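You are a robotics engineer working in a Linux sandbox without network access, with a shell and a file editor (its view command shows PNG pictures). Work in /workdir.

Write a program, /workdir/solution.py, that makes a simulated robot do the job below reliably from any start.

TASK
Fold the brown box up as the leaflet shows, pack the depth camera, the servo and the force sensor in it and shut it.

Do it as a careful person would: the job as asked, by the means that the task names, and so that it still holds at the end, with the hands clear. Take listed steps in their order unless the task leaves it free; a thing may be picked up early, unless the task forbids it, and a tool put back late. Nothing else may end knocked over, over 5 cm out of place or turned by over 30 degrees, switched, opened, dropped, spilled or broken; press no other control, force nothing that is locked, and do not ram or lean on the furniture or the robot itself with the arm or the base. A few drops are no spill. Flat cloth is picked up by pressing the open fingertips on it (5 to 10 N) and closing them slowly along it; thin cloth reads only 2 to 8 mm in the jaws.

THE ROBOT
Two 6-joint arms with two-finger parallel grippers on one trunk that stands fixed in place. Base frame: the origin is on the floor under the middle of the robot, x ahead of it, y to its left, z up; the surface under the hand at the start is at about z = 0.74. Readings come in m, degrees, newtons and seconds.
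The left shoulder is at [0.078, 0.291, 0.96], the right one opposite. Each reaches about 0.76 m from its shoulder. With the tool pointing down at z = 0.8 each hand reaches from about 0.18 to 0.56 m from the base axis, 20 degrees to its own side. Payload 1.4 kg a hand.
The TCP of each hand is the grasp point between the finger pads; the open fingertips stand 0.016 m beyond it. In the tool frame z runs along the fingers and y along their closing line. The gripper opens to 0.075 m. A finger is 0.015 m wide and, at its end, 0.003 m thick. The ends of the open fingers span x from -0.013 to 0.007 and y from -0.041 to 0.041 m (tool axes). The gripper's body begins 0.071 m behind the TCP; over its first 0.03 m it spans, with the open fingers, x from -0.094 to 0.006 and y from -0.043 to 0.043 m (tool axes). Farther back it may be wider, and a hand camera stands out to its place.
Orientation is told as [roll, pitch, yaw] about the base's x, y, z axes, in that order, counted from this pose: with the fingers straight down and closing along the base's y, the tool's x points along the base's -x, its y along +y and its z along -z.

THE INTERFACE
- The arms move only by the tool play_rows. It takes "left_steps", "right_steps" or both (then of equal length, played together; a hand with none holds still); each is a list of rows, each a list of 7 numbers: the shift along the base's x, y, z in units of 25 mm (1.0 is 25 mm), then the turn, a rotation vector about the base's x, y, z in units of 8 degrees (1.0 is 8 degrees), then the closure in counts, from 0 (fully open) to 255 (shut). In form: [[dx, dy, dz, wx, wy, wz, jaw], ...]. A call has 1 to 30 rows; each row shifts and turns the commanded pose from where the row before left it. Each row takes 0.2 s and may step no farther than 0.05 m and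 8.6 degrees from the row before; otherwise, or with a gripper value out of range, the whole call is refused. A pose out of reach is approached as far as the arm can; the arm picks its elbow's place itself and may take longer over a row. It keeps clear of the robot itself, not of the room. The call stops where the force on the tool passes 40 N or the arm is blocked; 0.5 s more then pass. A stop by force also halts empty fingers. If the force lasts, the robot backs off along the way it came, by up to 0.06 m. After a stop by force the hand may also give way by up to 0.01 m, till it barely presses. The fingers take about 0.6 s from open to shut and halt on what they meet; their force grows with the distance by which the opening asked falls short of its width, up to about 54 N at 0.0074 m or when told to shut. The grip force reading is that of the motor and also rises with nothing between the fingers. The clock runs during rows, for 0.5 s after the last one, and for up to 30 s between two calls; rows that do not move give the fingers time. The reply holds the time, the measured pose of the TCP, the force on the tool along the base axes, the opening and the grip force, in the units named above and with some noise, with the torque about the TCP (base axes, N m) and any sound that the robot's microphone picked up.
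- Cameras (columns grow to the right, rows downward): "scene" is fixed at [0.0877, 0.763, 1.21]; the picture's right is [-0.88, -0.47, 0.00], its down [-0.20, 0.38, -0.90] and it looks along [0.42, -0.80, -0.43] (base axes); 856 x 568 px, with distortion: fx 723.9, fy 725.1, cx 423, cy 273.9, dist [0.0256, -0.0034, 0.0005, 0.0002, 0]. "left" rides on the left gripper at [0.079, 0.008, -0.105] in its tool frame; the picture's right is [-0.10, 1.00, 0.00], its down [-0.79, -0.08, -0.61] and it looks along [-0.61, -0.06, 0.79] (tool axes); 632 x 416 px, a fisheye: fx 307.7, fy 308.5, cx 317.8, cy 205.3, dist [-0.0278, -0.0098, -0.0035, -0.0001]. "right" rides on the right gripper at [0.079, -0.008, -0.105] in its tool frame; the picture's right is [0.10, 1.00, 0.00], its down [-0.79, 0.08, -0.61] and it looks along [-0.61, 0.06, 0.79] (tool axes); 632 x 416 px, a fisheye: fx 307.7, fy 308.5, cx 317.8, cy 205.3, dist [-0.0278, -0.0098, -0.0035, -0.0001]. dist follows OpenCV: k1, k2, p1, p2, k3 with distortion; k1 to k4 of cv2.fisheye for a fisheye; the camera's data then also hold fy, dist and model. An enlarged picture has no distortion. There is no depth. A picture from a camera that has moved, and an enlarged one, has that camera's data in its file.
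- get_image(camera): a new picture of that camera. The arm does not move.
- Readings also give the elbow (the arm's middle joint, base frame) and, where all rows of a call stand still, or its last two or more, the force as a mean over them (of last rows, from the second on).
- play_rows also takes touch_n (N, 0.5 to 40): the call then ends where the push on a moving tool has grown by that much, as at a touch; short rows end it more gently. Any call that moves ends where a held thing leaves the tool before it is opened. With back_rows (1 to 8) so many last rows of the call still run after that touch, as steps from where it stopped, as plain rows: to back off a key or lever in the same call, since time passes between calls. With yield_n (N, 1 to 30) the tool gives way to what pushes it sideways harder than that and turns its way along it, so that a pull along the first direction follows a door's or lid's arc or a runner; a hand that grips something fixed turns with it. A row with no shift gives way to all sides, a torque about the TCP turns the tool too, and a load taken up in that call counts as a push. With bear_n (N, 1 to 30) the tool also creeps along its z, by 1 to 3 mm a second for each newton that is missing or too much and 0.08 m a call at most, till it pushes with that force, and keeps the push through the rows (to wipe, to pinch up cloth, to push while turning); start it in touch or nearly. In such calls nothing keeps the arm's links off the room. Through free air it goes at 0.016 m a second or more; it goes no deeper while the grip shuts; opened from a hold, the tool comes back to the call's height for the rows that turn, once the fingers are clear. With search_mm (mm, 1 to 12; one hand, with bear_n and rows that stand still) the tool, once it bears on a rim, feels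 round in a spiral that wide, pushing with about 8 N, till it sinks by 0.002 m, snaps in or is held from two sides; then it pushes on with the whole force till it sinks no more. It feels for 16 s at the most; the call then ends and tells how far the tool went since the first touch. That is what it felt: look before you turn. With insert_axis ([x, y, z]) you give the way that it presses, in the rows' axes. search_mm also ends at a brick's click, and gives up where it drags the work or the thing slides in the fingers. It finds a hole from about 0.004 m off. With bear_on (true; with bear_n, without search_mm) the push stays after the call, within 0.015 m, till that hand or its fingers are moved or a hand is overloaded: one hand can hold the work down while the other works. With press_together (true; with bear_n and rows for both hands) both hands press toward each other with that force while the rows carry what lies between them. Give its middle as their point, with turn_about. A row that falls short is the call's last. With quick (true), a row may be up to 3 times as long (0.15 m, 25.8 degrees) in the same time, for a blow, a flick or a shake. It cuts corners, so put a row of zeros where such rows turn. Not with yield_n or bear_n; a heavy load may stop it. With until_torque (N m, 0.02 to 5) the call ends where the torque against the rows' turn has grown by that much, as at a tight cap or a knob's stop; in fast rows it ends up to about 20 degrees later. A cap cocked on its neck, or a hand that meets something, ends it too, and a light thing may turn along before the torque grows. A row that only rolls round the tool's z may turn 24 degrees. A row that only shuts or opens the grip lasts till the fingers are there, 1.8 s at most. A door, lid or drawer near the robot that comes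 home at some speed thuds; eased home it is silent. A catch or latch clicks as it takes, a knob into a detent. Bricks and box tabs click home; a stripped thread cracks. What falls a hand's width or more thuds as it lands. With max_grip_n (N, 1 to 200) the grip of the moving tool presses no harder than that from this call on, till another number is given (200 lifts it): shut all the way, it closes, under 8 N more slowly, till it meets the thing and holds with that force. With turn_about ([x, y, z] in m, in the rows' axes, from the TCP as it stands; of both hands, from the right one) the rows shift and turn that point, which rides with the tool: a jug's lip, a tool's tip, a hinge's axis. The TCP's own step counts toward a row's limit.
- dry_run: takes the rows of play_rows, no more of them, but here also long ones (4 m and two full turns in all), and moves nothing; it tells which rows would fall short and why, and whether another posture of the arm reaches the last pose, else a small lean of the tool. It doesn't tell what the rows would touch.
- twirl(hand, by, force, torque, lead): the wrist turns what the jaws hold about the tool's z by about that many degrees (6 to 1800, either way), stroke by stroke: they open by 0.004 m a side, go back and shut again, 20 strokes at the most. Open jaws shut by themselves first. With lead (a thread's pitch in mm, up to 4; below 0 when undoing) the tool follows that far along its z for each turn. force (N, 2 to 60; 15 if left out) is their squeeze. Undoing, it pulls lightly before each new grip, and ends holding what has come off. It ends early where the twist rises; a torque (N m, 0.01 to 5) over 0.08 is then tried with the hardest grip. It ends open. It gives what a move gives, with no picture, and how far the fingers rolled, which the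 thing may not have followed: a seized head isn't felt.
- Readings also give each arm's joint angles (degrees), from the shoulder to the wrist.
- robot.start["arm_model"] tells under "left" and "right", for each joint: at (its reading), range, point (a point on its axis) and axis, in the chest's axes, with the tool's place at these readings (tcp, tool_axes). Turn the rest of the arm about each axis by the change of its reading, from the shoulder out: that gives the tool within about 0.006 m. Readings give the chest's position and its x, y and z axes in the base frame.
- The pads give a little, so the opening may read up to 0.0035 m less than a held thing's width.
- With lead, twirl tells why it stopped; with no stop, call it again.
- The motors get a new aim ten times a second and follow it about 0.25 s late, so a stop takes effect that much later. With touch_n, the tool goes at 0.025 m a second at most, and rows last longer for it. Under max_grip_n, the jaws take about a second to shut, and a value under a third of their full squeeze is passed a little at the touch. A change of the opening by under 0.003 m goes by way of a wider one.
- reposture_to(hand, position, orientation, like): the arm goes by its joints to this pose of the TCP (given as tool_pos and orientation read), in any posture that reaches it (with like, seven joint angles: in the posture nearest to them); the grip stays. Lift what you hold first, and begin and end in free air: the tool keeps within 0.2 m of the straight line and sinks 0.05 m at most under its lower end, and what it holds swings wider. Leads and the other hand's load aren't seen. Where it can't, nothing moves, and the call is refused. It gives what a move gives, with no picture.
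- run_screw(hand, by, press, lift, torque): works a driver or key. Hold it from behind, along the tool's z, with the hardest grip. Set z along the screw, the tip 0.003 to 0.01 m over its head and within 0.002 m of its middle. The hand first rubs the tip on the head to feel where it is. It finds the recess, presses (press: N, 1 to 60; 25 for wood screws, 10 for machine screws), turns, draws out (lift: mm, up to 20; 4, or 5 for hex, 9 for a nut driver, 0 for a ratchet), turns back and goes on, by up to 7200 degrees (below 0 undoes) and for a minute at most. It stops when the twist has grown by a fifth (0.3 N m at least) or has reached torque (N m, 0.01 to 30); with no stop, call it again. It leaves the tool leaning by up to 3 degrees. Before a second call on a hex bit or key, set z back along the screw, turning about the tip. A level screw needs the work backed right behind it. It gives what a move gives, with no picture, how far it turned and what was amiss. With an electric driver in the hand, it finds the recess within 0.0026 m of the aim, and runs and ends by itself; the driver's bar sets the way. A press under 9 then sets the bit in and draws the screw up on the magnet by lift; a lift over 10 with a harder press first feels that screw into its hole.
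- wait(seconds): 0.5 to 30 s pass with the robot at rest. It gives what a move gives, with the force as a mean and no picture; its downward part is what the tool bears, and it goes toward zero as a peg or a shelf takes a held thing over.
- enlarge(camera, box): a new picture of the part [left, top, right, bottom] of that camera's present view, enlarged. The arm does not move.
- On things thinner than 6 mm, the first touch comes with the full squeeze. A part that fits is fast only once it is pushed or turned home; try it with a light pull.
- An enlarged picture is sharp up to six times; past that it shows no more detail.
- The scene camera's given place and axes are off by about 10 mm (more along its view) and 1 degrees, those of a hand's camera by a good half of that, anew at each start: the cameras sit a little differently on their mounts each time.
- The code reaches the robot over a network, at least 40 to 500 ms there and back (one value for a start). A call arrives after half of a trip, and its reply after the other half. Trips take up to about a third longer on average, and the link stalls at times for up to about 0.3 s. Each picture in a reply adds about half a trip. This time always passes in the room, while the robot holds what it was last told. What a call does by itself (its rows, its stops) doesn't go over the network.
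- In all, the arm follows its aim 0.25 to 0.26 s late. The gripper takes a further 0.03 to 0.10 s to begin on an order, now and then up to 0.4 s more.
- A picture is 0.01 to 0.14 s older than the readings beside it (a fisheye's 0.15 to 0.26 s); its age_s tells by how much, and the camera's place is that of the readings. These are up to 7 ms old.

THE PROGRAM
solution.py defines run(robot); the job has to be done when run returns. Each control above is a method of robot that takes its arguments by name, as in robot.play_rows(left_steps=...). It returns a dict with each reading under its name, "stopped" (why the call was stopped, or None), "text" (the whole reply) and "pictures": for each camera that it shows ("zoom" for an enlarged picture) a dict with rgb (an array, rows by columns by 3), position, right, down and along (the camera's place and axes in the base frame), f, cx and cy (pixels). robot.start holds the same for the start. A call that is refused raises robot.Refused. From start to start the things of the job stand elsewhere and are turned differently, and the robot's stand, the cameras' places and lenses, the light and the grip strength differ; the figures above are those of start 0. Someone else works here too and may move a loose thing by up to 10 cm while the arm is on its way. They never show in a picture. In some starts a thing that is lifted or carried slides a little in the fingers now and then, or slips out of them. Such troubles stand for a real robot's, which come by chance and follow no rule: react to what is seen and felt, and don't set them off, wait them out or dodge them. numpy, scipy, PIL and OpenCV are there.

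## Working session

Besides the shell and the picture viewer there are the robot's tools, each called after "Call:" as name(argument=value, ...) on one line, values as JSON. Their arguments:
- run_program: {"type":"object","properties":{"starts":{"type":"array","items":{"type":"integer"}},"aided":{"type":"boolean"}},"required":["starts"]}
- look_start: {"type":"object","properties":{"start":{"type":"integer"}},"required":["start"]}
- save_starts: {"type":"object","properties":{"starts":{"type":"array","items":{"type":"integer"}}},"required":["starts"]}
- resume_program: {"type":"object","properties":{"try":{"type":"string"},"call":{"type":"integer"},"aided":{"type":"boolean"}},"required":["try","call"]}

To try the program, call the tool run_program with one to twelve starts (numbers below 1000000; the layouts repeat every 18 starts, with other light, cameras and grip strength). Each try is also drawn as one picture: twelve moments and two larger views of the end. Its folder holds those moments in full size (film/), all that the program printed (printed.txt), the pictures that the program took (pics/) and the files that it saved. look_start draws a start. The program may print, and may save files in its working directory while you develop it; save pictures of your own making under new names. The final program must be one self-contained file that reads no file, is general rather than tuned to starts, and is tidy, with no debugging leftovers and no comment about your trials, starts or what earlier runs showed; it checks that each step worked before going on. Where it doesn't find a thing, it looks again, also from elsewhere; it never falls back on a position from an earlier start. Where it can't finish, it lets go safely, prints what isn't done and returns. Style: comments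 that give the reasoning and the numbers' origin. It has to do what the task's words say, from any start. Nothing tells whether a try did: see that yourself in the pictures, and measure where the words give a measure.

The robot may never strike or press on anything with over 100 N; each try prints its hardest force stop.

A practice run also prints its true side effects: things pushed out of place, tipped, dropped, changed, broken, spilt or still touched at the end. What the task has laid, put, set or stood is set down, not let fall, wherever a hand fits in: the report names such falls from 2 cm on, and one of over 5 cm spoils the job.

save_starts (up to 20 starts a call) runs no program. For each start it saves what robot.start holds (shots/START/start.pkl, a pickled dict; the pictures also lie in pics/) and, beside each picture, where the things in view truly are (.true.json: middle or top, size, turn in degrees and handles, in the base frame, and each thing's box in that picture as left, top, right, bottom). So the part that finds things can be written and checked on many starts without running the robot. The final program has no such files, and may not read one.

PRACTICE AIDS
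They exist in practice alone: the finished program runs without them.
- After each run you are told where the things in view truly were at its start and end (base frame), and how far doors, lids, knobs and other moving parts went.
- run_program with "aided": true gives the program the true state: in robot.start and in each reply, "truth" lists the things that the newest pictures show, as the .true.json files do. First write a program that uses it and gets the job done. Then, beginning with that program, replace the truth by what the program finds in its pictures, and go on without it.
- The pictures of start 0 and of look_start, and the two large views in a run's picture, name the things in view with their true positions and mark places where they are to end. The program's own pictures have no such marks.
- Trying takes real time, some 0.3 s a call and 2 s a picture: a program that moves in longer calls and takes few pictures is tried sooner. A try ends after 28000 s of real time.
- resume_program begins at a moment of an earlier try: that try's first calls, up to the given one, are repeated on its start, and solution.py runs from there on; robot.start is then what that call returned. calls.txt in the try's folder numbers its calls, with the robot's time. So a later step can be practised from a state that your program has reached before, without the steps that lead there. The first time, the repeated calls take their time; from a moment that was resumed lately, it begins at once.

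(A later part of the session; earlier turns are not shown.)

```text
truly, at the end (base frame, m): brown box middle [0.409, 0.081, 0.741], turned -178.0 degrees; brown box wall top middle [0.406, 0.147, 0.787], turned to 82.6 degrees (shut 90.0, open 0.0); brown box front wall middle [0.406, 0.15, 0.764], turned to 89.4 degrees (shut 90.0, open 0.0); brown box inner wall middle [0.406, 0.143, 0.765], turned to 96.4 degrees (shut 90.0, open 0.0); brown box lid flap middle [0.406, 0.138, 0.768], turned to 86.4 degrees (shut 90.0, open 0.0); brown box right side middle [0.317, 0.077, 0.764], turned to 89.8 degrees (shut 90.0, open 0.0); brown box right lid wing middle [0.323, 0.073, 0.769], turned to 95.1 degrees (shut 90.0, open 0.0); brown box lid middle [0.409, 0.074, 0.786], turned to 93.1 degrees (shut 90.0, open 0.0)
truly, parts that move: brown box right back ear turns from 90 (shut) to 0 (open) degrees: 0 at the start, -7.8 to 148.8 on the way, 89.4 at the end; brown box right lid wing turns from 90 (shut) to 0 (open) degrees: 0 at the start, 0 to 160.1 on the way, 95.1 at the end; brown box right side turns from 90 (shut) to 0 (open) degrees: 0 at the start, 0 to 138.2 on the way, 89.8 at the end; brown box back wall turns from 90 (shut) to 0 (open) degrees: -0 at the start, -0.6 to 90.6 on the way, 87.2 at the end; brown box right front ear turns from 90 (shut) to 0 (open) degrees: -0 at the start, -7.8 to 151 on the way, 89.6 at the end; brown box lid turns from 90 (shut) to 0 (open) degrees: -0 at the start, -0.4 to 93.1 on the way, 93.1 at the end; brown box lid flap turns from 90 (shut) to 0 (open) degrees: 0 at the start, 0 to 115 on the way, 86.4 at the end; brown box front wall turns from 90 (shut) to 0 (open) degrees: -0 at the start, -0.3 to 90.5 on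 the way, 89.4 at the end

start 137: the program ran to its end; ended at 1962 s after 1180 calls; force stops 0; side effects: none; picture: runs/074_start137/film.png
truly, at the start (base frame, m): brown box middle [0.453, -0.003, 0.741], turned -24.0 degrees; depth camera middle [0.295, -0.354, 0.75], turned -50.0 degrees; brown box inside top [0.453, -0.002, 0.743], turned -24.0 degrees; servo middle [0.266, 0.202, 0.75], turned 32.0 degrees; force sensor middle [0.45, 0.329, 0.749], turned -95.0 degrees; brown box left front ear middle [0.311, -0.044, 0.741], turned to -0.0 degrees (shut 90.0, open 0.0); brown box inner wall middle [0.396, -0.135, 0.741], turned to 0.0 degrees (shut 90.0, open 0.0); brown box wall top middle [0.406, -0.111, 0.741], turned to -0.0 degrees (shut 90.0, open 0.0); brown box front wall middle [0.416, -0.088, 0.741], turned to -0.0 degrees (shut 90.0, open 0.0); brown box left side middle [0.348, 0.042, 0.741], turned to 0.0 degrees (shut 90.0, open 0.0); brown box right front ear middle [0.52, -0.135, 0.741], turned to -0.0 degrees (shut 90.0, open 0.0); brown box left back ear middle [0.385, 0.126, 0.741], turned to 0.0 degrees (shut 90.0, open 0.0); brown box left lid wing middle [0.43, 0.204, 0.741], turned to 0.0 degrees (shut 90.0, open 0.0); brown box back wall middle [0.489, 0.081, 0.741], turned to -0.0 degrees (shut 90.0, open 0.0); brown box right side middle [0.557, -0.049, 0.741], turned to 0.0 degrees (shut 90.0, open 0.0); brown box right back ear middle [0.594, 0.035, 0.741], turned to 0.0 degrees (shut 90.0, open 0.0)
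truly, at the end (base frame, m): brown box middle [0.409, -0.076, 0.741], turned -1.0 degrees; brown box wall top middle [0.408, -0.142, 0.787], turned to 80.2 degrees (shut 90.0, open 0.0); brown box front wall middle [0.408, -0.146, 0.764], turned to 89.4 degrees (shut 90.0, open 0.0); brown box inner wall middle [0.408, -0.139, 0.766], turned to 98.8 degrees (shut 90.0, open 0.0); brown box lid flap middle [0.408, -0.134, 0.768], turned to 86.7 degrees (shut 90.0, open 0.0); brown box left side middle [0.317, -0.074, 0.764], turned to 89.1 degrees (shut 90.0, open 0.0); brown box left lid wing middle [0.322, -0.07, 0.77], turned to 87.5 degrees (shut 90.0, open 0.0); brown box lid middle [0.409, -0.069, 0.787], turned to 92.8 degrees (shut 90.0, open 0.0)
truly, parts that move: brown box left front ear turns from 90 (shut) to 0 (open) degrees: -0 at the start, -9.6 to 153.2 on the way, 89.6 at the end; brown box inner wall turns from 90 (shut) to 0 (open) degrees: 0 at the start, 0 to 109.9 on the way, 98.8 at the end; brown box wall top turns from 90 (shut) to 0 (open) degrees: -0 at the start, -0.2 to 97.2 on the way, 80.2 at the end; brown box front wall turns from 90 (shut) to 0 (open) degrees: -0 at the start, -0.3 to 90.5 on the way, 89.4 at the end; brown box left side turns from 90 (shut) to 0 (open) degrees: 0 at the start, 0 to 139.1 on the way, 89.1 at the end; brown box right front ear turns from 90 (shut) to 0 (open) degrees: -0 at the start, -11.6 to 157.1 on the way, 89.6 at the end; brown box left back ear turns from 90 (shut) to 0 (open) degrees: 0 at the start, -9.6 to 149.7 on the way, 89.3 at the end; brown box left lid wing turns from 90 (shut) to 0 (open) degrees: 0 at the start, 0 to 145.9 on the way, 87.5 at the end
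pack the servo: the fingers met something on their way to the servo; looking again

start 138: the program ran to its end; ended at 2152 s after 1313 calls; force stops 2, the hardest at 47 N; side effects: none; picture: runs/074_start138/film.png
truly, at the start (base frame, m): brown box middle [0.445, -0.088, 0.741], turned 174.0 degrees; depth camera middle [0.4, -0.495, 0.75], turned -95.0 degrees; brown box inside top [0.445, -0.09, 0.743], turned 174.0 degrees; servo middle [0.335, 0.106, 0.75], turned 89.0 degrees; force sensor middle [0.443, 0.105, 0.749], turned -168.0 degrees; brown box right lid wing middle [0.323, -0.258, 0.741], turned to 0.0 degrees (shut 90.0, open 0.0); brown box right back ear middle [0.322, -0.167, 0.741], turned to 0.0 degrees (shut 90.0, open 0.0); brown box right front ear middle [0.341, 0.017, 0.741], turned to -0.0 degrees (shut 90.0, open 0.0); brown box lid middle [0.427, -0.266, 0.741], turned to -0.0 degrees (shut 90.0, open 0.0); brown box back wall middle [0.436, -0.179, 0.741], turned to -0.0 degrees (shut 90.0, open 0.0); brown box right side middle [0.331, -0.076, 0.741], turned to 0.0 degrees (shut 90.0, open 0.0); brown box lid flap middle [0.418, -0.347, 0.741], turned to 0.0 degrees (shut 90.0, open 0.0); brown box wall top middle [0.457, 0.029, 0.741], turned to -0.0 degrees (shut 90.0, open 0.0); brown box inner wall middle [0.46, 0.054, 0.741], turned to 0.0 degrees (shut 90.0, open 0.0); brown box front wall middle [0.455, 0.003, 0.741], turned to -0.0 degrees (shut 90.0, open 0.0); brown box left lid wing middle [0.53, -0.279, 0.741], turned to 0.0 degrees (shut 90.0, open 0.0)
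truly, at the end (base frame, m): brown box middle [0.428, 0.069, 0.741], turned -176.0 degrees; brown box wall top middle [0.424, 0.135, 0.787], turned to 82.5 degrees (shut 90.0, open 0.0); brown box front wall middle [0.424, 0.138, 0.764], turned to 89.4 degrees (shut 90.0, open 0.0); brown box inner wall middle [0.424, 0.131, 0.765], turned to 96.5 degrees (shut 90.0, open 0.0); brown box lid flap middle [0.424, 0.127, 0.768], turned to 86.7 degrees (shut 90.0, open 0.0); brown box right side middle [0.337, 0.063, 0.764], turned to 89.7 degrees (shut 90.0, open 0.0); brown box right lid wing middle [0.341, 0.059, 0.77], turned to 87.6 degrees (shut 90.0, open 0.0); brown box lid middle [0.429, 0.062, 0.786], turned to 92.8 degrees (shut 90.0, open 0.0)
truly, parts that move: brown box right lid wing turns from 90 (shut) to 0 (open) degrees: 0 at the start, 0 to 148.3 on the way, 87.6 at the end; brown box right back ear turns from 90 (shut) to 0 (open) degrees: 0 at the start, -12.5 to 149.4 on the way, 89.4 at the end; brown box right front ear turns from 90 (shut) to 0 (open) degrees: -0 at the start, -12.5 to 155.3 on the way, 89.6 at the end; brown box lid turns from 90 (shut) to 0 (open) degrees: -0 at the start, -0.3 to 92.8 on the way, 92.8 at the end; brown box back wall turns from 90 (shut) to 0 (open) degrees: -0 at the start, -0.7 to 90.6 on the way, 87.2 at the end; brown box right side turns from 90 (shut) to 0 (open) degrees: 0 at the start, 0 to 140.4 on the way, 89.7 at the end; brown box lid flap turns from 90 (shut) to 0 (open) degrees: 0 at the start, 0 to 106.5 on the way, 86.7 at the end; brown box wall top turns from 90 (shut) to 0 (open) degrees: -0 at the start, -0.3 to 97.2 on the way, 82.5 at the end

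start 140: the program ran to its end; ended at 2084 s after 1274 calls; force stops 1, the hardest at 40 N; side effects: none; picture: runs/074_start140/film.png
truly, at the start (base frame, m): brown box middle [0.411, 0.175, 0.741], turned -153.0 degrees; depth camera middle [0.312, -0.189, 0.75], turned 159.0 degrees; brown box inside top [0.412, 0.174, 0.743], turned -153.0 degrees; servo middle [0.294, 0.412, 0.75], turned 102.0 degrees; force sensor middle [0.386, 0.39, 0.749], turned 120.0 degrees; brown box right back ear middle [0.351, 0.042, 0.741], turned to 0.0 degrees (shut 90.0, open 0.0); brown box inner wall middle [0.346, 0.303, 0.741], turned to 0.0 degrees (shut 90.0, open 0.0); brown box right side middle [0.309, 0.123, 0.741], turned to 0.0 degrees (shut 90.0, open 0.0); brown box wall top middle [0.357, 0.28, 0.741], turned to -0.0 degrees (shut 90.0, open 0.0); brown box front wall middle [0.369, 0.257, 0.741], turned to -0.0 degrees (shut 90.0, open 0.0); brown box right lid wing middle [0.401, -0.033, 0.741], turned to 0.0 degrees (shut 90.0, open 0.0); brown box right front ear middle [0.267, 0.207, 0.741], turned to -0.0 degrees (shut 90.0, open 0.0); brown box back wall middle [0.453, 0.094, 0.741], turned to -0.0 degrees (shut 90.0, open 0.0); brown box left front ear middle [0.469, 0.311, 0.741], turned to -0.0 degrees (shut 90.0, open 0.0); brown box lid middle [0.492, 0.017, 0.741], turned to -0.0 degrees (shut 90.0, open 0.0); brown box left side middle [0.513, 0.227, 0.741], turned to 0.0 degrees (shut 90.0, open 0.0)
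truly, at the end (base frame, m): brown box inside top [0.413, 0.072, 0.743], turned -179.0 degrees; brown box wall top middle [0.412, 0.14, 0.787], turned to 82.2 degrees (shut 90.0, open 0.0); brown box front wall middle [0.412, 0.143, 0.764], turned to 89.4 degrees (shut 90.0, open 0.0); brown box inner wall middle [0.412, 0.136, 0.765], turned to 96.8 degrees (shut 90.0, open 0.0); brown box lid flap middle [0.412, 0.132, 0.767], turned to 86.2 degrees (shut 90.0, open 0.0); brown box right side middle [0.322, 0.073, 0.764], turned to 90.3 degrees (shut 90.0, open 0.0); brown box right lid wing middle [0.325, 0.069, 0.769], turned to 87.7 degrees (shut 90.0, open 0.0); brown box lid middle [0.413, 0.067, 0.786], turned to 93.3 degrees (shut 90.0, open 0.0)
truly, parts that move: brown box right back ear turns from 90 (shut) to 0 (open) degrees: 0 at the start, -11.2 to 151.9 on the way, 89.4 at the end; brown box inner wall turns from 90 (shut) to 0 (open) degrees: 0 at the start, -0.5 to 110 on the way, 96.8 at the end; brown box right side turns from 90 (shut) to 0 (open) degrees: 0 at the start, 0 to 139.8 on the way, 90.3 at the end; brown box wall top turns from 90 (shut) to 0 (open) degrees: -0 at the start, -0.5 to 96.8 on the way, 82.2 at the end; brown box front wall turns from 90 (shut) to 0 (open) degrees: -0 at the start, -0.4 to 90.5 on the way, 89.4 at the end; brown box right lid wing turns from 90 (shut) to 0 (open) degrees: 0 at the start, 0 to 147.6 on the way, 87.7 at the end; brown box right front ear turns from 90 (shut) to 0 (open) degrees: -0 at the start, -11.3 to 152.4 on the way, 89.6 at the end; brown box back wall turns from 90 (shut) to 0 (open) degrees: -0 at the start, -0.7 to 90.6 on the way, 87.2 at the end

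start 141: the program ran to its end; ended at 2414 s after 1254 calls; force stops 2, the hardest at 40 N; side effects: none; picture: runs/074_start141/film.png
truly, at the start (base frame, m): brown box middle [0.471, 0.121, 0.741], turned 149.0 degrees; depth camera middle [0.448, -0.325, 0.75], turned 0.0 degrees; brown box inside top [0.471, 0.12, 0.743], turned 149.0 degrees; servo middle [0.664, 0.267, 0.75], turned -82.0 degrees; force sensor middle [0.397, 0.311, 0.749], turned -55.0 degrees; brown box right side middle [0.374, 0.18, 0.741], turned to 0.0 degrees (shut 90.0, open 0.0); brown box right lid wing middle [0.289, 0.02, 0.741], turned to 0.0 degrees (shut 90.0, open 0.0); brown box lid flap middle [0.337, -0.102, 0.741], turned to 0.0 degrees (shut 90.0, open 0.0); brown box right back ear middle [0.327, 0.102, 0.741], turned to 0.0 degrees (shut 90.0, open 0.0); brown box lid middle [0.379, -0.031, 0.741], turned to -0.0 degrees (shut 90.0, open 0.0); brown box right front ear middle [0.422, 0.261, 0.741], turned to -0.0 degrees (shut 90.0, open 0.0); brown box back wall middle [0.424, 0.043, 0.741], turned to -0.0 degrees (shut 90.0, open 0.0); brown box front wall middle [0.519, 0.2, 0.741], turned to -0.0 degrees (shut 90.0, open 0.0); brown box wall top middle [0.532, 0.222, 0.741], turned to -0.0 degrees (shut 90.0, open 0.0); brown box left lid wing middle [0.467, -0.087, 0.741], turned to 0.0 degrees (shut 90.0, open 0.0); brown box inner wall middle [0.545, 0.244, 0.741], turned to 0.0 degrees (shut 90.0, open 0.0)
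truly, at the end (base frame, m): brown box middle [0.411, 0.069, 0.741], turned -178.0 degrees; brown box inside top [0.411, 0.068, 0.743], turned -178.0 degrees; brown box wall top middle [0.409, 0.135, 0.787], turned to 86.4 degrees (shut 90.0, open 0.0); brown box front wall middle [0.409, 0.139, 0.764], turned to 89.4 degrees (shut 90.0, open 0.0); brown box inner wall middle [0.409, 0.132, 0.765], turned to 94.1 degrees (shut 90.0, open 0.0); brown box lid flap middle [0.409, 0.128, 0.767], turned to 84.5 degrees (shut 90.0, open 0.0); brown box right side middle [0.319, 0.067, 0.764], turned to 90.6 degrees (shut 90.0, open 0.0); brown box right lid wing middle [0.325, 0.062, 0.769], turned to 93.7 degrees (shut 90.0, open 0.0); brown box lid middle [0.411, 0.062, 0.786], turned to 93.5 degrees (shut 90.0, open 0.0)
truly, parts that move: brown box right side turns from 90 (shut) to 0 (open) degrees: 0 at the start, 0 to 136.5 on the way, 90.6 at the end; brown box right lid wing turns from 90 (shut) to 0 (open) degrees: 0 at the start, 0 to 160.6 on the way, 93.7 at the end; brown box lid flap turns from 90 (shut) to 0 (open) degrees: 0 at the start, 0 to 91.8 on the way, 84.5 at the end; brown box right back ear turns from 90 (shut) to 0 (open) degrees: 0 at the start, -4.4 to 149.7 on the way, 89.4 at the end; brown box lid turns from 90 (shut) to 0 (open) degrees: -0 at the start, -0.3 to 93.5 on the way, 93.5 at the end; brown box right front ear turns from 90 (shut) to 0 (open) degrees: -0 at the start, -4.4 to 153.9 on the way, 89.6 at the end; brown box back wall turns from 90 (shut) to 0 (open) degrees: -0 at the start, -0.6 to 90.6 on the way, 87.2 at the end; brown box front wall turns from 90 (shut) to 0 (open) degrees: -0 at the start, -0.3 to 90.5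 on the way, 89.4 at the end

start 143: the program ran to its end; ended at 2982 s after 1656 calls; force stops 1, the hardest at 40 N; side effects: none; picture: runs/074_start143/film.png
truly, at the start (base frame, m): brown box middle [0.486, 0.037, 0.741], turned 153.0 degrees; depth camera middle [0.566, -0.294, 0.75], turned 173.0 degrees; brown box inside top [0.485, 0.036, 0.743], turned 153.0 degrees; servo middle [0.688, 0.246, 0.75], turned 53.0 degrees; force sensor middle [0.47, 0.269, 0.749], turned -67.0 degrees; brown box right lid wing middle [0.311, -0.077, 0.741], turned to 0.0 degrees (shut 90.0, open 0.0); brown box lid middle [0.405, -0.122, 0.741], turned to -0.0 degrees (shut 90.0, open 0.0); brown box right back ear middle [0.343, 0.008, 0.741], turned to 0.0 degrees (shut 90.0, open 0.0); brown box lid flap middle [0.367, -0.195, 0.741], turned to 0.0 degrees (shut 90.0, open 0.0); brown box back wall middle [0.444, -0.045, 0.741], turned to -0.0 degrees (shut 90.0, open 0.0); brown box left lid wing middle [0.496, -0.171, 0.741], turned to 0.0 degrees (shut 90.0, open 0.0); brown box right side middle [0.384, 0.089, 0.741], turned to 0.0 degrees (shut 90.0, open 0.0); brown box left back ear middle [0.546, -0.096, 0.741], turned to 0.0 degrees (shut 90.0, open 0.0); brown box left side middle [0.587, -0.015, 0.741], turned to 0.0 degrees (shut 90.0, open 0.0); brown box right front ear middle [0.427, 0.173, 0.741], turned to -0.0 degrees (shut 90.0, open 0.0); brown box front wall middle [0.527, 0.119, 0.741], turned to -0.0 degrees (shut 90.0, open 0.0)
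truly, at the end (base frame, m): brown box middle [0.445, 0.289, 0.741], turned 180.0 degrees; depth camera middle [0.441, 0.238, 0.753], turned 179.0 degrees; brown box inside top [0.445, 0.287, 0.743], turned 180.0 degrees; servo middle [0.488, 0.274, 0.753], turned 6.0 degrees; force sensor middle [0.404, 0.287, 0.752], turned -66.0 degrees; brown box lid flap middle [0.444, 0.166, 0.908], turned to 72.5 degrees (shut 90.0, open 0.0); brown box right lid wing middle [0.353, 0.186, 0.844], turned to 74.1 degrees (shut 90.0, open 0.0); brown box lid middle [0.444, 0.171, 0.837], turned to 23.2 degrees (shut 90.0, open 0.0); brown box left lid wing middle [0.532, 0.186, 0.844], turned to 88.6 degrees (shut 90.0, open 0.0); brown box right back ear middle [0.378, 0.223, 0.764], turned to 88.9 degrees (shut 90.0, open 0.0); brown box back wall middle [0.445, 0.205, 0.759], turned to 49.1 degrees (shut 90.0, open 0.0); brown box right side middle [0.353, 0.289, 0.764], turned to 88.8 degrees (shut 90.0, open 0.0); brown box left back ear middle [0.511, 0.221, 0.764], turned to 86.0 degrees (shut 90.0, open 0.0); brown box wall top middle [0.445, 0.355, 0.787], turned to 82.5 degrees (shut 90.0, open 0.0); brown box right front ear middle [0.382, 0.355, 0.765], turned to 89.6 degrees (shut 90.0, open 0.0); brown box inner wall middle [0.445, 0.351, 0.765], turned to 96.5 degrees (shut 90.0, open 0.0)
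truly, parts that move: brown box right lid wing turns from 90 (shut) to 0 (open) degrees: 0 at the start, 0 to 146.5 on the way, 74.1 at the end; brown box lid turns from 90 (shut) to 0 (open) degrees: -0 at the start, -0.3 to 44.1 on the way, 23.2 at the end; brown box right back ear turns from 90 (shut) to 0 (open) degrees: 0 at the start, -11.4 to 150.8 on the way, 88.9 at the end; brown box lid flap turns from 90 (shut) to 0 (open) degrees: 0 at the start, 0 to 122.2 on the way, 72.5 at the end; brown box back wall turns from 90 (shut) to 0 (open) degrees: -0 at the start, -0.6 to 90.9 on the way, 49.1 at the end; brown box left lid wing turns from 90 (shut) to 0 (open) degrees: 0 at the start, 0 to 151.5 on the way, 88.6 at the end; brown box right side turns from 90 (shut) to 0 (open) degrees: 0 at the start, 0 to 139.9 on the way, 88.8 at the end; brown box left back ear turns from 90 (shut) to 0 (open) degrees: 0 at the start, -7.7 to 147.3 on the way, 86 at the end
shut the lid: the left hand does not come to bear on the box; looking again
shut the lid: no posture reaches the work; looking again
shut the lid: no posture reaches the work; looking again
```

```bash
cd /workdir; mkdir -p keep074 && cp -r src dev.py keep074/; grep -n "STAGE\|TROUBLE\|EXC" runs/074_start129/log.txt | cut -c1-170 | head -30; awk '/STAGE wings/{f=1} f' runs/074_start129/log.txt | grep -v "^ *[0-9]* *play\|^ *[0-9]*  *[LR] " | cut -c1-190 | grep "BITE\|ROCK\|LAY\|use\|look\|TROUB\|RECOV" | head -90
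```

```text
1:   0 STAGE find_all 0
31:  36 STAGE sides 36.8
61:  69 TROUBLE drag OutOfReach('the left hand does not come to bear on the box') [bear]
409: 661 STAGE ears 661.1
515: 870 STAGE front_wall 870.8
617:1067 STAGE inner_wall 1067.9
673:1163 STAGE back_wall 1163.6
717:1290 STAGE wings 1290.8
916:1665 TROUBLE bite OutOfReach('no posture reaches the work') [alone choose]
941:1732 TROUBLE bite OutOfReach('no posture reaches the work') [alone choose]
953:1763 TROUBLE bite OutOfReach('no posture reaches the work') [alone choose]
966:1803 TROUBLE bite OutOfReach('no posture reaches the work') [alone choose]
979:1845 TROUBLE bite OutOfReach('no posture reaches the work') [alone choose]
992:1886 TROUBLE bite OutOfReach('no posture reaches the work') [alone choose]
1005:1927 TROUBLE bite OutOfReach('no posture reaches the work') [alone choose]
1018:1967 TROUBLE bite OutOfReach('no posture reaches the work') [alone choose]
1031:2008 TROUBLE bite OutOfReach('no posture reaches the work') [alone choose]
1044:2047 TROUBLE bite OutOfReach('no posture reaches the work') [alone choose]
1057:2088 TROUBLE bite OutOfReach('no posture reaches the work') [alone choose]
1070:2128 TROUBLE bite OutOfReach('no posture reaches the work') [alone choose]
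1083:2168 TROUBLE bite OutOfReach('no posture reaches the work') [alone choose]
1096:2208 TROUBLE bite OutOfReach('no posture reaches the work') [alone choose]
1108:2249 EXC fold a wing in Trouble('it did not work') [wings:2281 fold_wing:2268 bend:2196 step:2185]
1290 LAY [[92 69] [87 215] [20 245]]
1290 ROCK
1290   use rock left [1 40] [1 12.9 68.7] 0s
1312   look 113 L 235/250 [414 65 -167] [-12 -6 -0]  be+=90/86!
1330   look 114 L 240/254 T z49 [401 66 -170] [-12 -3 -0]  be+=90/86! be-=90/87!
1330 BITE [wing 1] 153
1330   use bite right [-1 0 0 38] [10.2 8.3 26.9] 1s
1343   look 115 R 111/114 T z49 [402 67 -170] [-12 -2 -0]  be+=90/86! be-=90/87!
1374   use look_across right [30 25] [1.1 35.8 54.7] 0s
1377   use look_across right [-90 0] [0 15.5 81.2] 0s
1379   look 117 R 115/135,124/128 T z45 [406 67 -169] [-11 -5 -0]  ba=44/40! be+=91/86! w+=21/21
1379 BITE [wing 1] 153
1379   use bite right [1 0 0 32] [7.5 12.2 23.9] 1s
1388   look 118 R 135/177 T z45 [406 67 -169] [-11 -5 -0]  ba=44/40! be+=91/86!
1424   use look_across right [30 -25] [1.1 40.6 56.2] 0s
1427   use look_across right [-90 0] [0 25.8 59.5] 0s
1430   look 120 R 155/161,111/130 T z43 [415 66 -169] [-10 -9 -0]  ba=43/38! be+=91/85! w+=36/37
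1430 BITE [wing 1] 153
1430   use bite right [-1 0 0 32] [7.5 13.4 30.5] 1s
1440   look 121 R 106/108 T z43 [415 68 -169] [-10 -7 -0]  ba=43/38! be+=91/85!
1464   use look_across right [30 25] [1.1 38.4 47.3] 0s
1467   use look_across right [-90 0] [0 16.9 49.5] 0s
1470   look 123 R 104/130,118/122 T z43 [415 68 -169] [-12 -5 0]  ba=42/38! be+=91/85! w+=55/56
1470 BITE [wing 1] 153
1470   use bite right [-1 0 0 29] [0.2 11.6 32.4] 0s
1474   look 124 R 106/110 T z43 [415 70 -169] [-12 -4 0]  ba=42/38! be+=91/85!
1517   use look_across right [30 25] [1 39.2 38.6] 0s
1519   use look_across right [-90 0] [0 17.7 52] 0s
1522   look 126 R 117/128,110/114 T z43 [415 68 -169] [-11 -5 0]  ba=42/38! be+=91/85! w+=89/89
1522 BITE flap 102
1522   use bite right [-1 0 18 50] [2.8 7.9 17.7] 0s
1529   look 127 R 134/168 T z43 [415 67 -169] [-11 -6 0]  ba=41/38! be+=91/85!
1563   use look_across right [30 25] [1.4 22 51.1] 0s
1566   use look_across right [-90 0] [0.4 17.5 41.6] 0s
1569   look 129 R 157/216,115/158 T z43 [416 69 -169] [-9 -6 -1]  fl=27/28 be+=90/85!
1569 BITE flap 102
1569   use bite right [-1 10 0 50] [2.5 15 17.4] 0s
1573   look 130 R 102/121 T z43 [413 72 -168] [-11 -4 -0]  be+=90/85!
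1612   use look_across right [30 25] [1.4 25.5 44.6] 0s
1615   use look_across right [-90 0] [0.3 21.9 45.5] 0s
1618   look 132 R 184/205,102/108 T z43 [415 72 -169] [-10 -3 -1]  ba=37/39 fl=48/48 be+=90/85!
1618 BITE flap 102
1618   use bite right [-1 0 18 29] [0.4 15 32.4] 0s
1622   look 133 R 146/150 T z43 [412 74 -168] [-13 -1 -0]  be+=90/85!
1659   use look_across right [30 25] [1.4 21.7 38] 0s
1662   use look_across right [-90 0] [0.3 15.7 32] 0s
1665   look 135 R 207/220,148/166 T z44 [415 71 -169] [-10 -2 -1]  fl=64/65 be+=90/85!
1665 LAY [[60 -120] [60 69]]
1665 BITE [wing -1] 153
1665 TROUBLE bite OutOfReach('no posture reaches the work') [alone choose]
1665 RECOVER
1701   look 136 L 184/194,129/174,227/258,146/191,70/73,24/26,248/265,225/261 T z44 [413 72 -169] [-12 -3 -1]  be+=90/85!
1701 ROCK
1701   use rock left [1 40] [1 21.8 99] 0s
1716   look 144 L 212/241 T z44 [413 70 -168] [-12 -5 -0]  be+=90/85!
1732   look 145 L 217/243 T z44 [402 74 -169] [-11 -4 0]  be+=90/85!
1732 BITE [wing -1] 153
1732 TROUBLE bite OutOfReach('no posture reaches the work') [alone choose]
1732 RECOVER
1763   look 146 L 187/196,156/169,249/261,177/189,67/70,21/21,248/270,249/258 T z44 [402 75 -169] [-11 -3 0]  be+=90/85!
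1763 BITE [wing -1] 153
1763 TROUBLE bite OutOfReach('no posture reaches the work') [alone choose]
1763 RECOVER
1803   look 154 L 186/196,146/168,248/265,178/188,66/70,21/22,248/271,245/256 T z44 [402 75 -169] [-11 -3 0]  be+=90/85!
1803 BITE [wing -1] 153
1803 TROUBLE bite OutOfReach('no posture reaches the work') [alone choose]
1803 RECOVER
1845   look 162 L 181/192,149/170,246/267,180/189,67/70,22/22,252/269,250/259 T z44 [402 75 -169] [-11 -4 0]  be+=90/85!
1845 BITE [wing -1] 153
1845 TROUBLE bite OutOfReach('no posture reaches the work') [alone choose]
1845 RECOVER
1886   look 170 L 182/193,145/168,253/268,181/190,65/68,20/21,250/270,251/259 T z44 [402 75 -169] [-11 -3 0]  be+=89/85!
1886 BITE [wing -1] 153
1886 TROUBLE bite OutOfReach('no posture reaches the work') [alone choose]
1886 RECOVER
1927   look 178 L 189/196,150/166,246/264,179/189,65/69,21/22,251/270,248/259 T z44 [402 75 -169] [-11 -3 0]  be+=89/85!
1927 BITE [wing -1] 153
1927 TROUBLE bite OutOfReach('no posture reaches the work') [alone choose]
1927 RECOVER
1967   look 186 L 185/195,150/167,252/270,182/192,65/68,21/21,254/270,248/256 T z44 [402 75 -169] [-11 -4 0] 
1967 BITE [wing -1] 153
1967 TROUBLE bite OutOfReach('no posture reaches the work') [alone choose]
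1967 RECOVER
2008   look 194 L 186/194,163/167,256/265,177/189,66/69,21/21,253/271,246/258 T z44 [401 75 -169] [-12 -4 0] 
2008 BITE [wing -1] 153
2008 TROUBLE bite OutOfReach('no posture reaches the work') [alone choose]
2008 RECOVER
2047   look 202 L 183/193,161/166,255/268,177/190,65/68,22/23,253/271,249/259 T z44 [402 75 -169] [-11 -3 0] 
2047 BITE [wing -1] 153
2047 TROUBLE bite OutOfReach('no posture reaches the work') [alone choose]
```

```bash
cd /workdir && grep -n "STAGE\|TROUBLE\|EXC" runs/074_start143/log.txt | cut -c1-170 | head -30; awk '/STAGE contents/{f=1} f' runs/074_start143/log.txt | cut -c1-190 | grep "PACK\|SHUT\|ROCK\|LAY\|use\|look\|TROUB\|RECOV" | head -90
```

```text
1:   0 STAGE find_all 0
31:  41 STAGE sides 41.5
384: 731 STAGE ears 731
537:1043 STAGE front_wall 1043.7
612:1211 STAGE inner_wall 1211.4
654:1296 STAGE back_wall 1296.6
698:1431 STAGE wings 1431.1
1003:2061 STAGE contents 2061.7
1058:2213 STAGE lid 2213.7
1137:2384 TROUBLE shut OutOfReach('the left hand does not come to bear on the box') [press_lid bear]
1345:2903 TROUBLE shut OutOfReach('no posture reaches the work') [choose]
1358:2942 TROUBLE shut OutOfReach('no posture reaches the work') [choose]
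1370:2980 EXC shut the lid Trouble('it did not work') [run:2393 lid:2291 bend:2196 step:2185]
2061 PACK depth camera
2061   use carry right [180 15 f 26] [2.7 11.3 18.5] 0s
2100   look 151 R 138/139 [437 67 180] [3 -3 -1] 
2110   look 152 R 144/145 [437 68 180] [3 -2 -1] 
2110 PACK servo
2110   use carry left [270 40 f 26] [31.9 3.4 4.1] 29s
2170   look 154 L 149/159 [437 65 180] [3 -5 -1] 
2180   look 155 L 137/187 [437 65 180] [3 -4 -1] 
2180 PACK force sensor
2180   use carry left [270 0 f 26] [0.1 25.2 10] 1s
2203   look 157 L 128/132 [436 67 181] [2 -2 -0] 
2213   look 158 L 148/180 [437 67 181] [3 -2 -0] 
2213 SHUT
2213   use folding_lid right [-1 0] [3 14.5 20.3] 0s
2213   use tucking left [-1 0] [0 22.6 42.1] 0s
2220   look 159 L 182/195 [437 66 180] [3 -3 -1] 
2259   look 160 L 99/108 [436 83 182] [3 -3 -1]  li=44/42 be+=88/96! w+=87/82! be-=83/96!
2282   look 161 L 6/77 FAIL [444 38 179] [11 -52 -3]  ba=87/91! li=64/42! fl=93/83! be+=88/95! be-=83/95!
2282   look 161 L 51/67 [437 86 181] [4 -4 -1]  ba=60/91! li=72/42! fl=90/83! be+=91/95! w+=78/80? be-=81/95! w-=92/90
2296   look 162 L 57/127 FAIL [441 90 181] [8 -6 -1]  ba=87/91! li=66/42! fl=75/100! be-=81/90!
2296   look 162 L 55/60 [440 91 181] [7 -5 -1]  ba=60/91! li=71/42! fl=94/100! be+=83/90! w+=77/80? be-=81/90! w-=93/90
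2306   look 163 L 48/105 FAIL [436 96 181] [4 -5 -1]  li=80/39! fl=95/107! be+=83/90! be-=81/90!
2306   look 163 L 50/59 [437 96 181] [5 -5 -1]  ba=61/91! li=66/39! fl=90/107! be+=84/90! w+=78/80? be-=84/90! w-=92/90
2316   look 164 L 44/81 FAIL [439 101 181] [7 -5 -1]  li=82/32! fl=91/98! be+=84/90! be-=84/90!
2316   look 164 L 50/67 [436 102 180] [4 -4 -2]  ba=60/90! li=54/32! fl=88/98! be+=88/90 w+=71/80? be-=87/90 w-=91/90
2329   look 165 L 47/83 FAIL [436 106 181] [4 -4 -1]  li=56/29! fl=62/66!
2329   look 165 L 86/134 FAIL [435 106 181] [3 -4 -1]  ba=60/88! li=53/29! fl=72/66! be+=88/89 w+=64/80? be-=86/89! w-=78/90!
2356   look 166 L 6/53 FAIL [436 128 182] [4 -1 -0]  ba=88/66! li=86/23! fl=94/66? be+=88/89 w+=78/80? be-=87/88 w-=92/90?
2356   look 166 L 10/43 FAIL [436 128 182] [4 -1 -0]  ba=61/66! li=55/23! fl=90/66? be+=87/89 w+=92/80? be-=85/88 w-=92/90?
2384 TROUBLE shut OutOfReach('the left hand does not come to bear on the box') [press_lid bear]
2384 RECOVER
2422   look 167 L 46/67,115/166,117/176,154/182,0/0,75/75,120/153,182/213 [435 139 182] [2 -2 -1]  li=22/22 fl=83/66! be+=89/89 w+=76/80! be-=85/87? w-=95/90!
2422 SHUT
2422   use folding_lid right [-1 10] [5.5 13.5 14.2] 0s
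2422   use tucking left [-1 0] [3 26.8 40.1] 0s
2445   look 175 L 150/197 [437 139 182] [4 -2 -1] 
2482   look 176 L 56/105 FAIL [436 158 183] [3 -2 -0]  li=41/43 fl=82/66! be+=89/99! be-=84/99! w-=94/90!
2482   look 176 L 64/114 [438 158 183] [5 -2 -0]  ba=71/91! li=63/43! fl=80/66! be+=94/99! w+=77/80? be-=73/99! w-=91/90
2502   look 177 L 48/117 FAIL [440 161 182] [7 -6 -1]  ba=87/91! li=72/43! fl=85/92! be+=94/98! be-=73/98!
2502   look 177 L 51/69 [443 162 182] [10 -5 -1]  ba=60/91! li=73/43! fl=92/92 be+=87/98! w+=70/80? be-=83/98! w-=88/90
2512   look 178 L 51/120 FAIL [439 167 182] [6 -5 -1]  ba=87/91! li=72/43! fl=87/104! be+=87/90! be-=83/90!
2512   look 178 L 48/60 [443 168 182] [10 -4 -1]  ba=60/91! li=73/43! fl=100/104! be+=99/90! w+=75/80? be-=76/90! w-=87/90!
2523   look 179 L 52/110 FAIL [438 173 182] [5 -5 -1]  ba=87/91! li=78/43! fl=93/117! be+=99/90! be-=76/90! w-=87/90!
2523   look 179 L 51/58 [442 173 182] [9 -5 -1]  ba=60/91! li=71/43! fl=94/117! be+=100/90! w+=78/80? be-=65/90! w-=88/90
2535   look 180 L 44/109 FAIL [443 174 182] [10 -5 -1]  ba=87/91! li=74/37! fl=89/119! be+=100/90! be-=65/90!
2535   look 180 L 46/48 [440 174 182] [7 -5 -1]  ba=61/91! li=64/37! fl=90/119! be+=99/90! w+=79/80? be-=62/90! w-=93/90
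2549   look 181 L 47/79 [435 180 182] [3 -3 -1]  ba=87/90! li=55/29! fl=62/71! be+=99/90! w+=79/75! be-=62/90!
2573   look 182 L 45/99 FAIL [438 204 181] [8 -4 -1]  ba=87/64! li=86/24! fl=91/71? be+=99/89! be-=62/87!
2573   look 182 L 49/76 [435 204 181] [5 -4 -1]  ba=61/64! li=56/24! fl=88/71? be+=87/89 w+=82/75? be-=65/87! w-=86/90?
2584   look 183 L 45/94 FAIL [435 211 182] [4 -4 -0]  ba=87/60! li=87/25! fl=88/71? be-=65/87!
2584   look 183 L 51/81 [439 212 182] [8 -3 0]  ba=61/60 li=56/25! fl=84/71? be+=89/89 w+=83/75? be-=81/87! w-=83/90?
2596   look 184 L 49/97 FAIL [439 213 182] [7 -5 -1]  ba=87/59! li=80/25! fl=91/71? be-=81/87!
2596   look 184 L 52/81 [440 213 182] [8 -5 -1]  ba=60/59 li=56/25! fl=88/71? be+=88/89 w+=84/75? be-=82/87! w-=80/90?
2608   look 185 L 43/92 FAIL [436 215 183] [3 -5 -0]  ba=87/59! li=83/24! fl=88/71? be-=82/87!
2608   look 185 L 55/77 [440 215 183] [7 -5 -0]  ba=64/59! li=55/24! fl=86/71? be+=88/89 w+=87/75? be-=82/87! w-=79/90?
2621   look 186 L 67/117 [439 217 183] [6 -3 -1]  ba=87/61! li=98/24! fl=62/71? w+=87/75! be-=82/87!
2645   look 187 L 62/111 [437 217 183] [4 -3 -1]  ba=87/61! li=98/24! fl=62/71? w+=87/75! be-=82/87!
2681   look 188 L 46/51,114/148,59/127,155/201,0/0,119/134,119/124,202/242 [436 216 183] [3 -4 -1]  ba=46/49 li=26/23! fl=64/70! w+=87/75! w-=86/90!
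2681 SHUT
2681   use folding_lid right [-1 30] [10.5 15.2 10] 0s
2681   use tucking left [-1 0] [3 24.6 45.1] 0s
2698   look 196 L 150/203 [437 215 183] [4 -5 -1]  ba=46/49! li=26/23!
2737   look 197 L 94/112 [445 239 186] [4 -4 -1]  li=43/43 fl=70/70 be+=87/93! w+=87/74! be-=84/92!
2760   look 198 L 52/116 FAIL [450 248 186] [7 -5 -0]  ba=87/91! li=72/43! fl=85/91! be+=87/92! w+=87/74! be-=84/91!
2760   look 198 L 59/77 [449 248 185] [6 -5 -1]  ba=61/91! li=72/43! fl=94/91 be+=90/92 w+=78/74! be-=90/91 w-=86/90?
2776   look 199 L 7/61 FAIL [447 259 186] [4 -4 -1]  li=72/33! fl=90/99!
2776   look 199 L 37/58 FAIL [448 259 186] [5 -4 -1]  ba=59/90! li=56/33! fl=66/99! be+=85/90! w+=67/74? be-=88/90 w-=87/90?
2813   look 200 L 90/152 [448 278 180] [4 -5 -1]  ba=87/66! li=80/23! fl=63/122? be+=89/89 w+=76/74 be-=91/88! w-=87/90?
2835   look 201 L 65/116 [453 285 179] [8 -4 -1]  ba=89/62! li=89/25! fl=98/122? be-=91/87!
2868   look 202 L 71/129 [452 284 179] [7 -5 -1]  ba=87/62! li=97/24! fl=62/122? be-=91/87!
2903   look 203 L 33/35,117/125,55/84,190/202,0/0,203/242,117/174,226/255 [449 283 179] [4 -6 -1]  li=26/23 fl=64/72! be-=86/86 w-=90/89
2903 SHUT
2903 TROUBLE shut OutOfReach('no posture reaches the work') [choose]
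2903 RECOVER
2942   look 211 L 24/24,114/121,52/80,191/204,0/0,206/243,130/171,233/256 [449 284 179] [4 -5 -1]  li=26/23 fl=65/72!
2942 SHUT
2942 TROUBLE shut OutOfReach('no posture reaches the work') [choose]
2942 RECOVER
2980   look 219 L 25/25,116/125,51/78,191/205,0/0,211/243,138/179,238/254 [449 284 179] [4 -5 -1]  li=26/23 fl=68/72!
```

```bash
cd /workdir && awk '$1>=1431 && $1<=2061' runs/074_start143/log.txt | cut -c1-170 | grep "BITE\|ROCK\|LAY\|use bite\|look " | grep -v "look [0-9]* . [0-9]*/[0-9]* T" | head -70; awk '$1>=2213 && $1<=2300' runs/074_start143/log.txt | cut -c1-190; echo; awk '/STAGE lid/{f=1} f' runs/074_start141/log.txt | cut -c1-190 | head -50
```

```text
1431   look 106 L 164/199,158/159,193/234,206/213,38/44,46/48,173/187,229/242 [442 83 182] [2 -3 -1]  li=1/1 be+=87/89? be-=89/86?
1431 LAY [[92 69] [87 215] [20 245]]
1431 ROCK
1453   look 114 L 188/214 [442 84 183] [2 -2 -0] 
1471 BITE [wing 1] 153
1471   use bite right [-1 0 -18 32] [11.2 11.4 30.8] 1s
1525   look 118 R 129/135,119/122 T z46 [435 71 187] [1 0 0]  w+=16/16 be-=86/85
1525 BITE [wing 1] 153
1525   use bite right [-1 0 0 32] [9.2 9.2 30.6] 2s
1576   look 121 R 131/143,128/134 T z45 [437 73 188] [0 -0 -1]  w+=29/29
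1576 BITE [wing 1] 153
1576   use bite right [-1 -10 0 32] [10.4 11.4 23.6] 3s
1627   look 124 R 108/134,122/128 T z44 [438 71 189] [1 -1 -0]  w+=69/68
1627 BITE [wing 1] 153
1627   use bite right [-1 -10 0 29] [4.4 8.8 25.2] 0s
1683   look 127 R 134/137,117/122 T z44 [438 71 189] [1 -1 -0]  w+=86/86
1683 BITE flap 102
1683   use bite right [-1 10 18 50] [4.9 13.7 17.3] 0s
1732   look 130 R 253/305,177/189 T z44 [441 68 189] [4 0 -1]  fl=26/28
1732 BITE flap 102
1732   use bite right [-1 10 18 50] [2.9 13.6 17.3] 0s
1783   look 133 R 246/298,184/203 T z44 [441 71 189] [4 1 -0]  fl=46/48
1783 BITE flap 102
1783   use bite right [-1 0 18 29] [1.7 9.7 32.4] 0s
1834   look 136 R 204/241,232/256 T z44 [440 69 189] [3 -1 -0]  fl=66/65
1834 LAY [[60 -120] [60 69]]
1834 ROCK
1867 BITE [wing -1] 153
1867   use bite right [-1 10 18 50] [11.6 5.8 17.1] 2s
1926   look 141 R 140/149,149/161 T z44 [415 76 182] [2 -1 -0]  w-=27/28
1926 BITE [wing -1] 153
1926   use bite right [-1 10 18 50] [4.3 9.6 17.4] 0s
1974   look 144 R 153/175,93/107 T z44 [412 75 183] [2 -2 -0]  w+=83/86! w-=74/75
1974 BITE [wing -1] 153
1974   use bite right [-1 0 18 29] [0.4 11.9 31.9] 0s
2028   look 147 R 127/137,90/100 T z44 [412 75 182] [2 -2 -1]  w+=83/86! w-=90/90
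2028 LAY
2028 ROCK
2061   look 149 L 181/213 [436 67 181] [2 -3 -0]  w+=85/86
2213   look 158 L 148/180 [437 67 181] [3 -2 -0] 
2213   thing 158 force sensor 0.99 [397 82 0] [3 -3 65]
2213 STAGE lid 2213.7
2213 SHUT
2213   use folding_lid right [-1 0] [3 14.5 20.3] 0s
2213   use tucking left [-1 0] [0 22.6 42.1] 0s
2219    . travel l [-2 -69 70] [-2 0 3] g 0 7 
2220   look 159 L 182/195 [437 66 180] [3 -3 -1] 
2221    . settle l [-2 -67 73] [-2 0 -1] g 0 7 
2224    . settle l [-2 -66 78] [-6 -0 2] g 0 6 
2226    . settle l [-0 -66 77] [-0 0 1] g 0 7 
2227    . bear l [3 -66 48] [-1 2 5] g 0 7 
2228    . bear l [3 -66 48] [-0 2 7] g 0 7 
2229    . bear l [3 -68 46] [4 1 11] g 0 7 
2233    . travel r [-2 241 97] [-4 1 2] g 0.1 32 
2235    . settle r [-2 239 99] [-2 0 -1] g 0.1 32 
2237    . settle r [-1 239 102] [1 0 -1] g 0.1 32 
2241    . shut r [3 160 60] [-1 -0 2] g 0.1 32 
2253    . shut r [4 57 69] [1 -10 12] g 70.7 0 ba=91 li=42 be+=92 be-=91
2255    . shut l [1 -105 73] [1 -1 -2] g 0 6 be+=96 be-=96
2256    . shut r [4 44 62] [-1 -5 11] g 71.4 1 
2258    . shut l [1 -106 90] [1 -0 -3] g 0 7 w+=83
2259   look 160 L 99/108 [436 83 182] [3 -3 -1]  li=44/42 be+=88/96! w+=87/82! be-=83/96!
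2259 TUCK_FLAP <<run_path>.Action object at 0x7f1fa76eb1c0> <<run_path>.Aim object at 0x7f1fa7773550> <<run_path>.Aim object at 0x7f1fa7772dd0>
2261    . tuck_flap l [0 -62 123] [-6 2 -1] g 0 7 
2263    . settle l [0 -64 121] [-6 2 -1] g 0 7 
2266    . tuck_flap l [1 -63 121] [0 -0 0] g 0 7 
2271    . tuck_flap l [2 -48 56] [-0 1 4] g 0 7 r [4 58 62] [-3 -6 8] g 71.2 0 fl=92
2273    . settle l [1 -51 53] [-5 1 1] g 0 7 fl=89
2276    . settle l [1 -52 52] [-2 0 0] g 0 7 fl=87
2278    . settle l [0 -54 51] [-0 2 -0] g 0 7 fl=84
2281    . tuck_flap r [5 53 66] [0 -10 24] g 54.1 1 fl=83
2282   look 161 L 6/77 FAIL [444 38 179] [11 -52 -3]  ba=87/91! li=64/42! fl=93/83! be+=88/95! be-=83/95!
2282   look 161 L 51/67 [437 86 181] [4 -4 -1]  ba=60/91! li=72/42! fl=90/83! be+=91/95! w+=78/80? be-=81/95! w-=92/90
2286    . tuck_flap r [5 59 59] [4 0 5] g 71.6 1 fl=87 be+=93 be-=92
2288    . settle l [1 -54 50] [-1 4 -2] g 0 7 fl=90
2290    . settle l [1 -53 51] [4 1 -2] g 0 7 
2292    . settle l [1 -52 51] [6 2 -1] g 0 7 
2295    . tuck_flap r [5 57 60] [3 -5 21] g 53.1 2 li=42 fl=100 be+=90
2296   look 162 L 57/127 FAIL [441 90 181] [8 -6 -1]  ba=87/91! li=66/42! fl=75/100! be-=81/90!
2296   look 162 L 55/60 [440 91 181] [7 -5 -1]  ba=60/91! li=71/42! fl=94/100! be+=83/90! w+=77/80? be-=81/90! w-=93/90
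2300    . tuck_flap r [7 68 53] [4 0 2] g 71.1 0 fl=106

2262 STAGE lid 2262.7
2262 SHUT
2262   use folding_lid right [-1 0] [3 19 21.3] 0s
2262   use tucking left [-1 0] [0 27.4 42.6] 0s
2267    . travel l [0 -68 76] [-0 -0 2] g 0.1 22 
2269   look 153 L 164/199 [411 69 181] [2 -3 0] 
2271    . bear l [3 -67 48] [-0 1 4] g 0.1 22 
2272    . bear l [3 -65 47] [-1 3 8] g 0.1 22 
2274    . bear l [3 -66 46] [-0 1 12] g 0.1 22 
2276    . travel r [4 239 100] [-4 0 1] g 15.7 0 
2279    . settle r [-1 238 103] [-4 2 1] g 0.1 15 
2283    . shut r [2 158 60] [-1 -0 2] g 0.1 15 
2295    . shut r [3 53 61] [-1 -1 4] g 71.2 0 ba=91 li=54 be-=90
2298    . shut l [-2 -103 72] [-0 -0 -3] g 0.1 22 
2299    . shut r [2 48 51] [-1 -1 4] g 71.2 0 li=64
2300    . shut l [-1 -105 90] [1 -0 -2] g 0.1 22 
2302   look 154 L 116/128 [411 69 181] [2 -3 -0]  li=64/64 be-=86/90!
2302 TUCK_FLAP <<run_path>.Action object at 0x7fcbccee7380> <<run_path>.Aim object at 0x7fcbccf6ebd0> <<run_path>.Aim object at 0x7fcbccf6fdd0>
2304    . tuck_flap l [-1 -87 81] [-5 2 1] g 0.1 22 
2307    . settle l [-1 -92 81] [0 0 0] g 0.1 22 
2309    . settle l [-1 -93 81] [-0 -1 0] g 0.1 22 
2312    . tuck_flap l [0 -87 82] [-5 3 0] g 0.1 22 
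2316    . tuck_flap l [1 -58 53] [-6 5 1] g 0.1 22 r [3 46 50] [-4 -3 2] g 71.1 0 ba=85 li=74 fl=86
2318    . settle l [1 -57 53] [-3 4 1] g 0.1 22 
2320    . settle l [1 -55 52] [0 2 1] g 0.1 22 fl=92
2325    . tuck_flap r [1 49 42] [-3 -3 7] g 53.5 3 ba=86 li=86
2327   look 155 L 90/91 [413 64 181] [2 -5 -1]  li=86/86 fl=98/91!
2330    . tuck_flap l [-2 -79 56] [6 -2 -2] g 0.1 22 
2335    . press_lid l [-6 -51 83] [-5 3 0] g 16 0 
2338    . settle l [-2 -56 83] [-6 2 -0] g 16 0 
2341    . press_lid l [2 -57 58] [0 0 3] g 16 0 
2342    . bear l [2 -58 49] [-1 1 4] g 16 0 li=92 fl=88
2343    . bear l [2 -57 47] [-0 2 5] g 15.9 0 
2344    . bear l [2 -58 46] [-3 1 12] g 15.9 0 
2345    . bear l [2 -58 45] [4 -2 17] g 15.9 0 to=85 in=96
2354    . shut r [6 49 42] [5 3 -3] g 70.8 0 
2355    . ease_off l [-0 -56 73] [0 -0 -3] g 16 0 
2358    . shut l [4 -116 89] [5 1 -1] g 0 0 
2359   look 156 L 136/152 [413 66 181] [2 -3 -1]  to=83/86! li=92/94 fl=57/84!
2363    . shut r [2 91 100] [5 2 -1] g 74.7 0 
2366    . travel l [152 -354 224] [4 1 1] g 0 0 
2372    . travel r [169 483 221] [3 -1 2] g 74.7 0 
2375    . tour l [89 -174 265] [-2 2 -2] g 74.9 0 r [100 305 262] [-4 0 -4] g 74.7 0 
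2382    . tour l [71 -205 245] [4 0 2] g 74.9 0 r [80 335 243] [1 1 -0] g 74.7 0 
2389    . tour l [10 -175 245] [-5 2 -3] g 74.9 0 r [21 308 242] [-4 -2 -2] g 74.7 0 
2395    . tour l [12 -116 225] [5 -2 1] g 74.9 0 r [20 247 223] [-5 -2 -2] g 74.7 0 
2396   look 157 L 162/203,199/230,125/195,227/249,0/0,21/33,202/221,176/188 [413 66 181] [2 -3 -1]  to=83/86! li=89/94! fl=60/84!
2396   thing 164 depth camera 0.41 [524 620 160] [112 587 -21]
2396   thing 164 servo 0.11 None 
2396   thing 164 force sensor 0.00 None 
```

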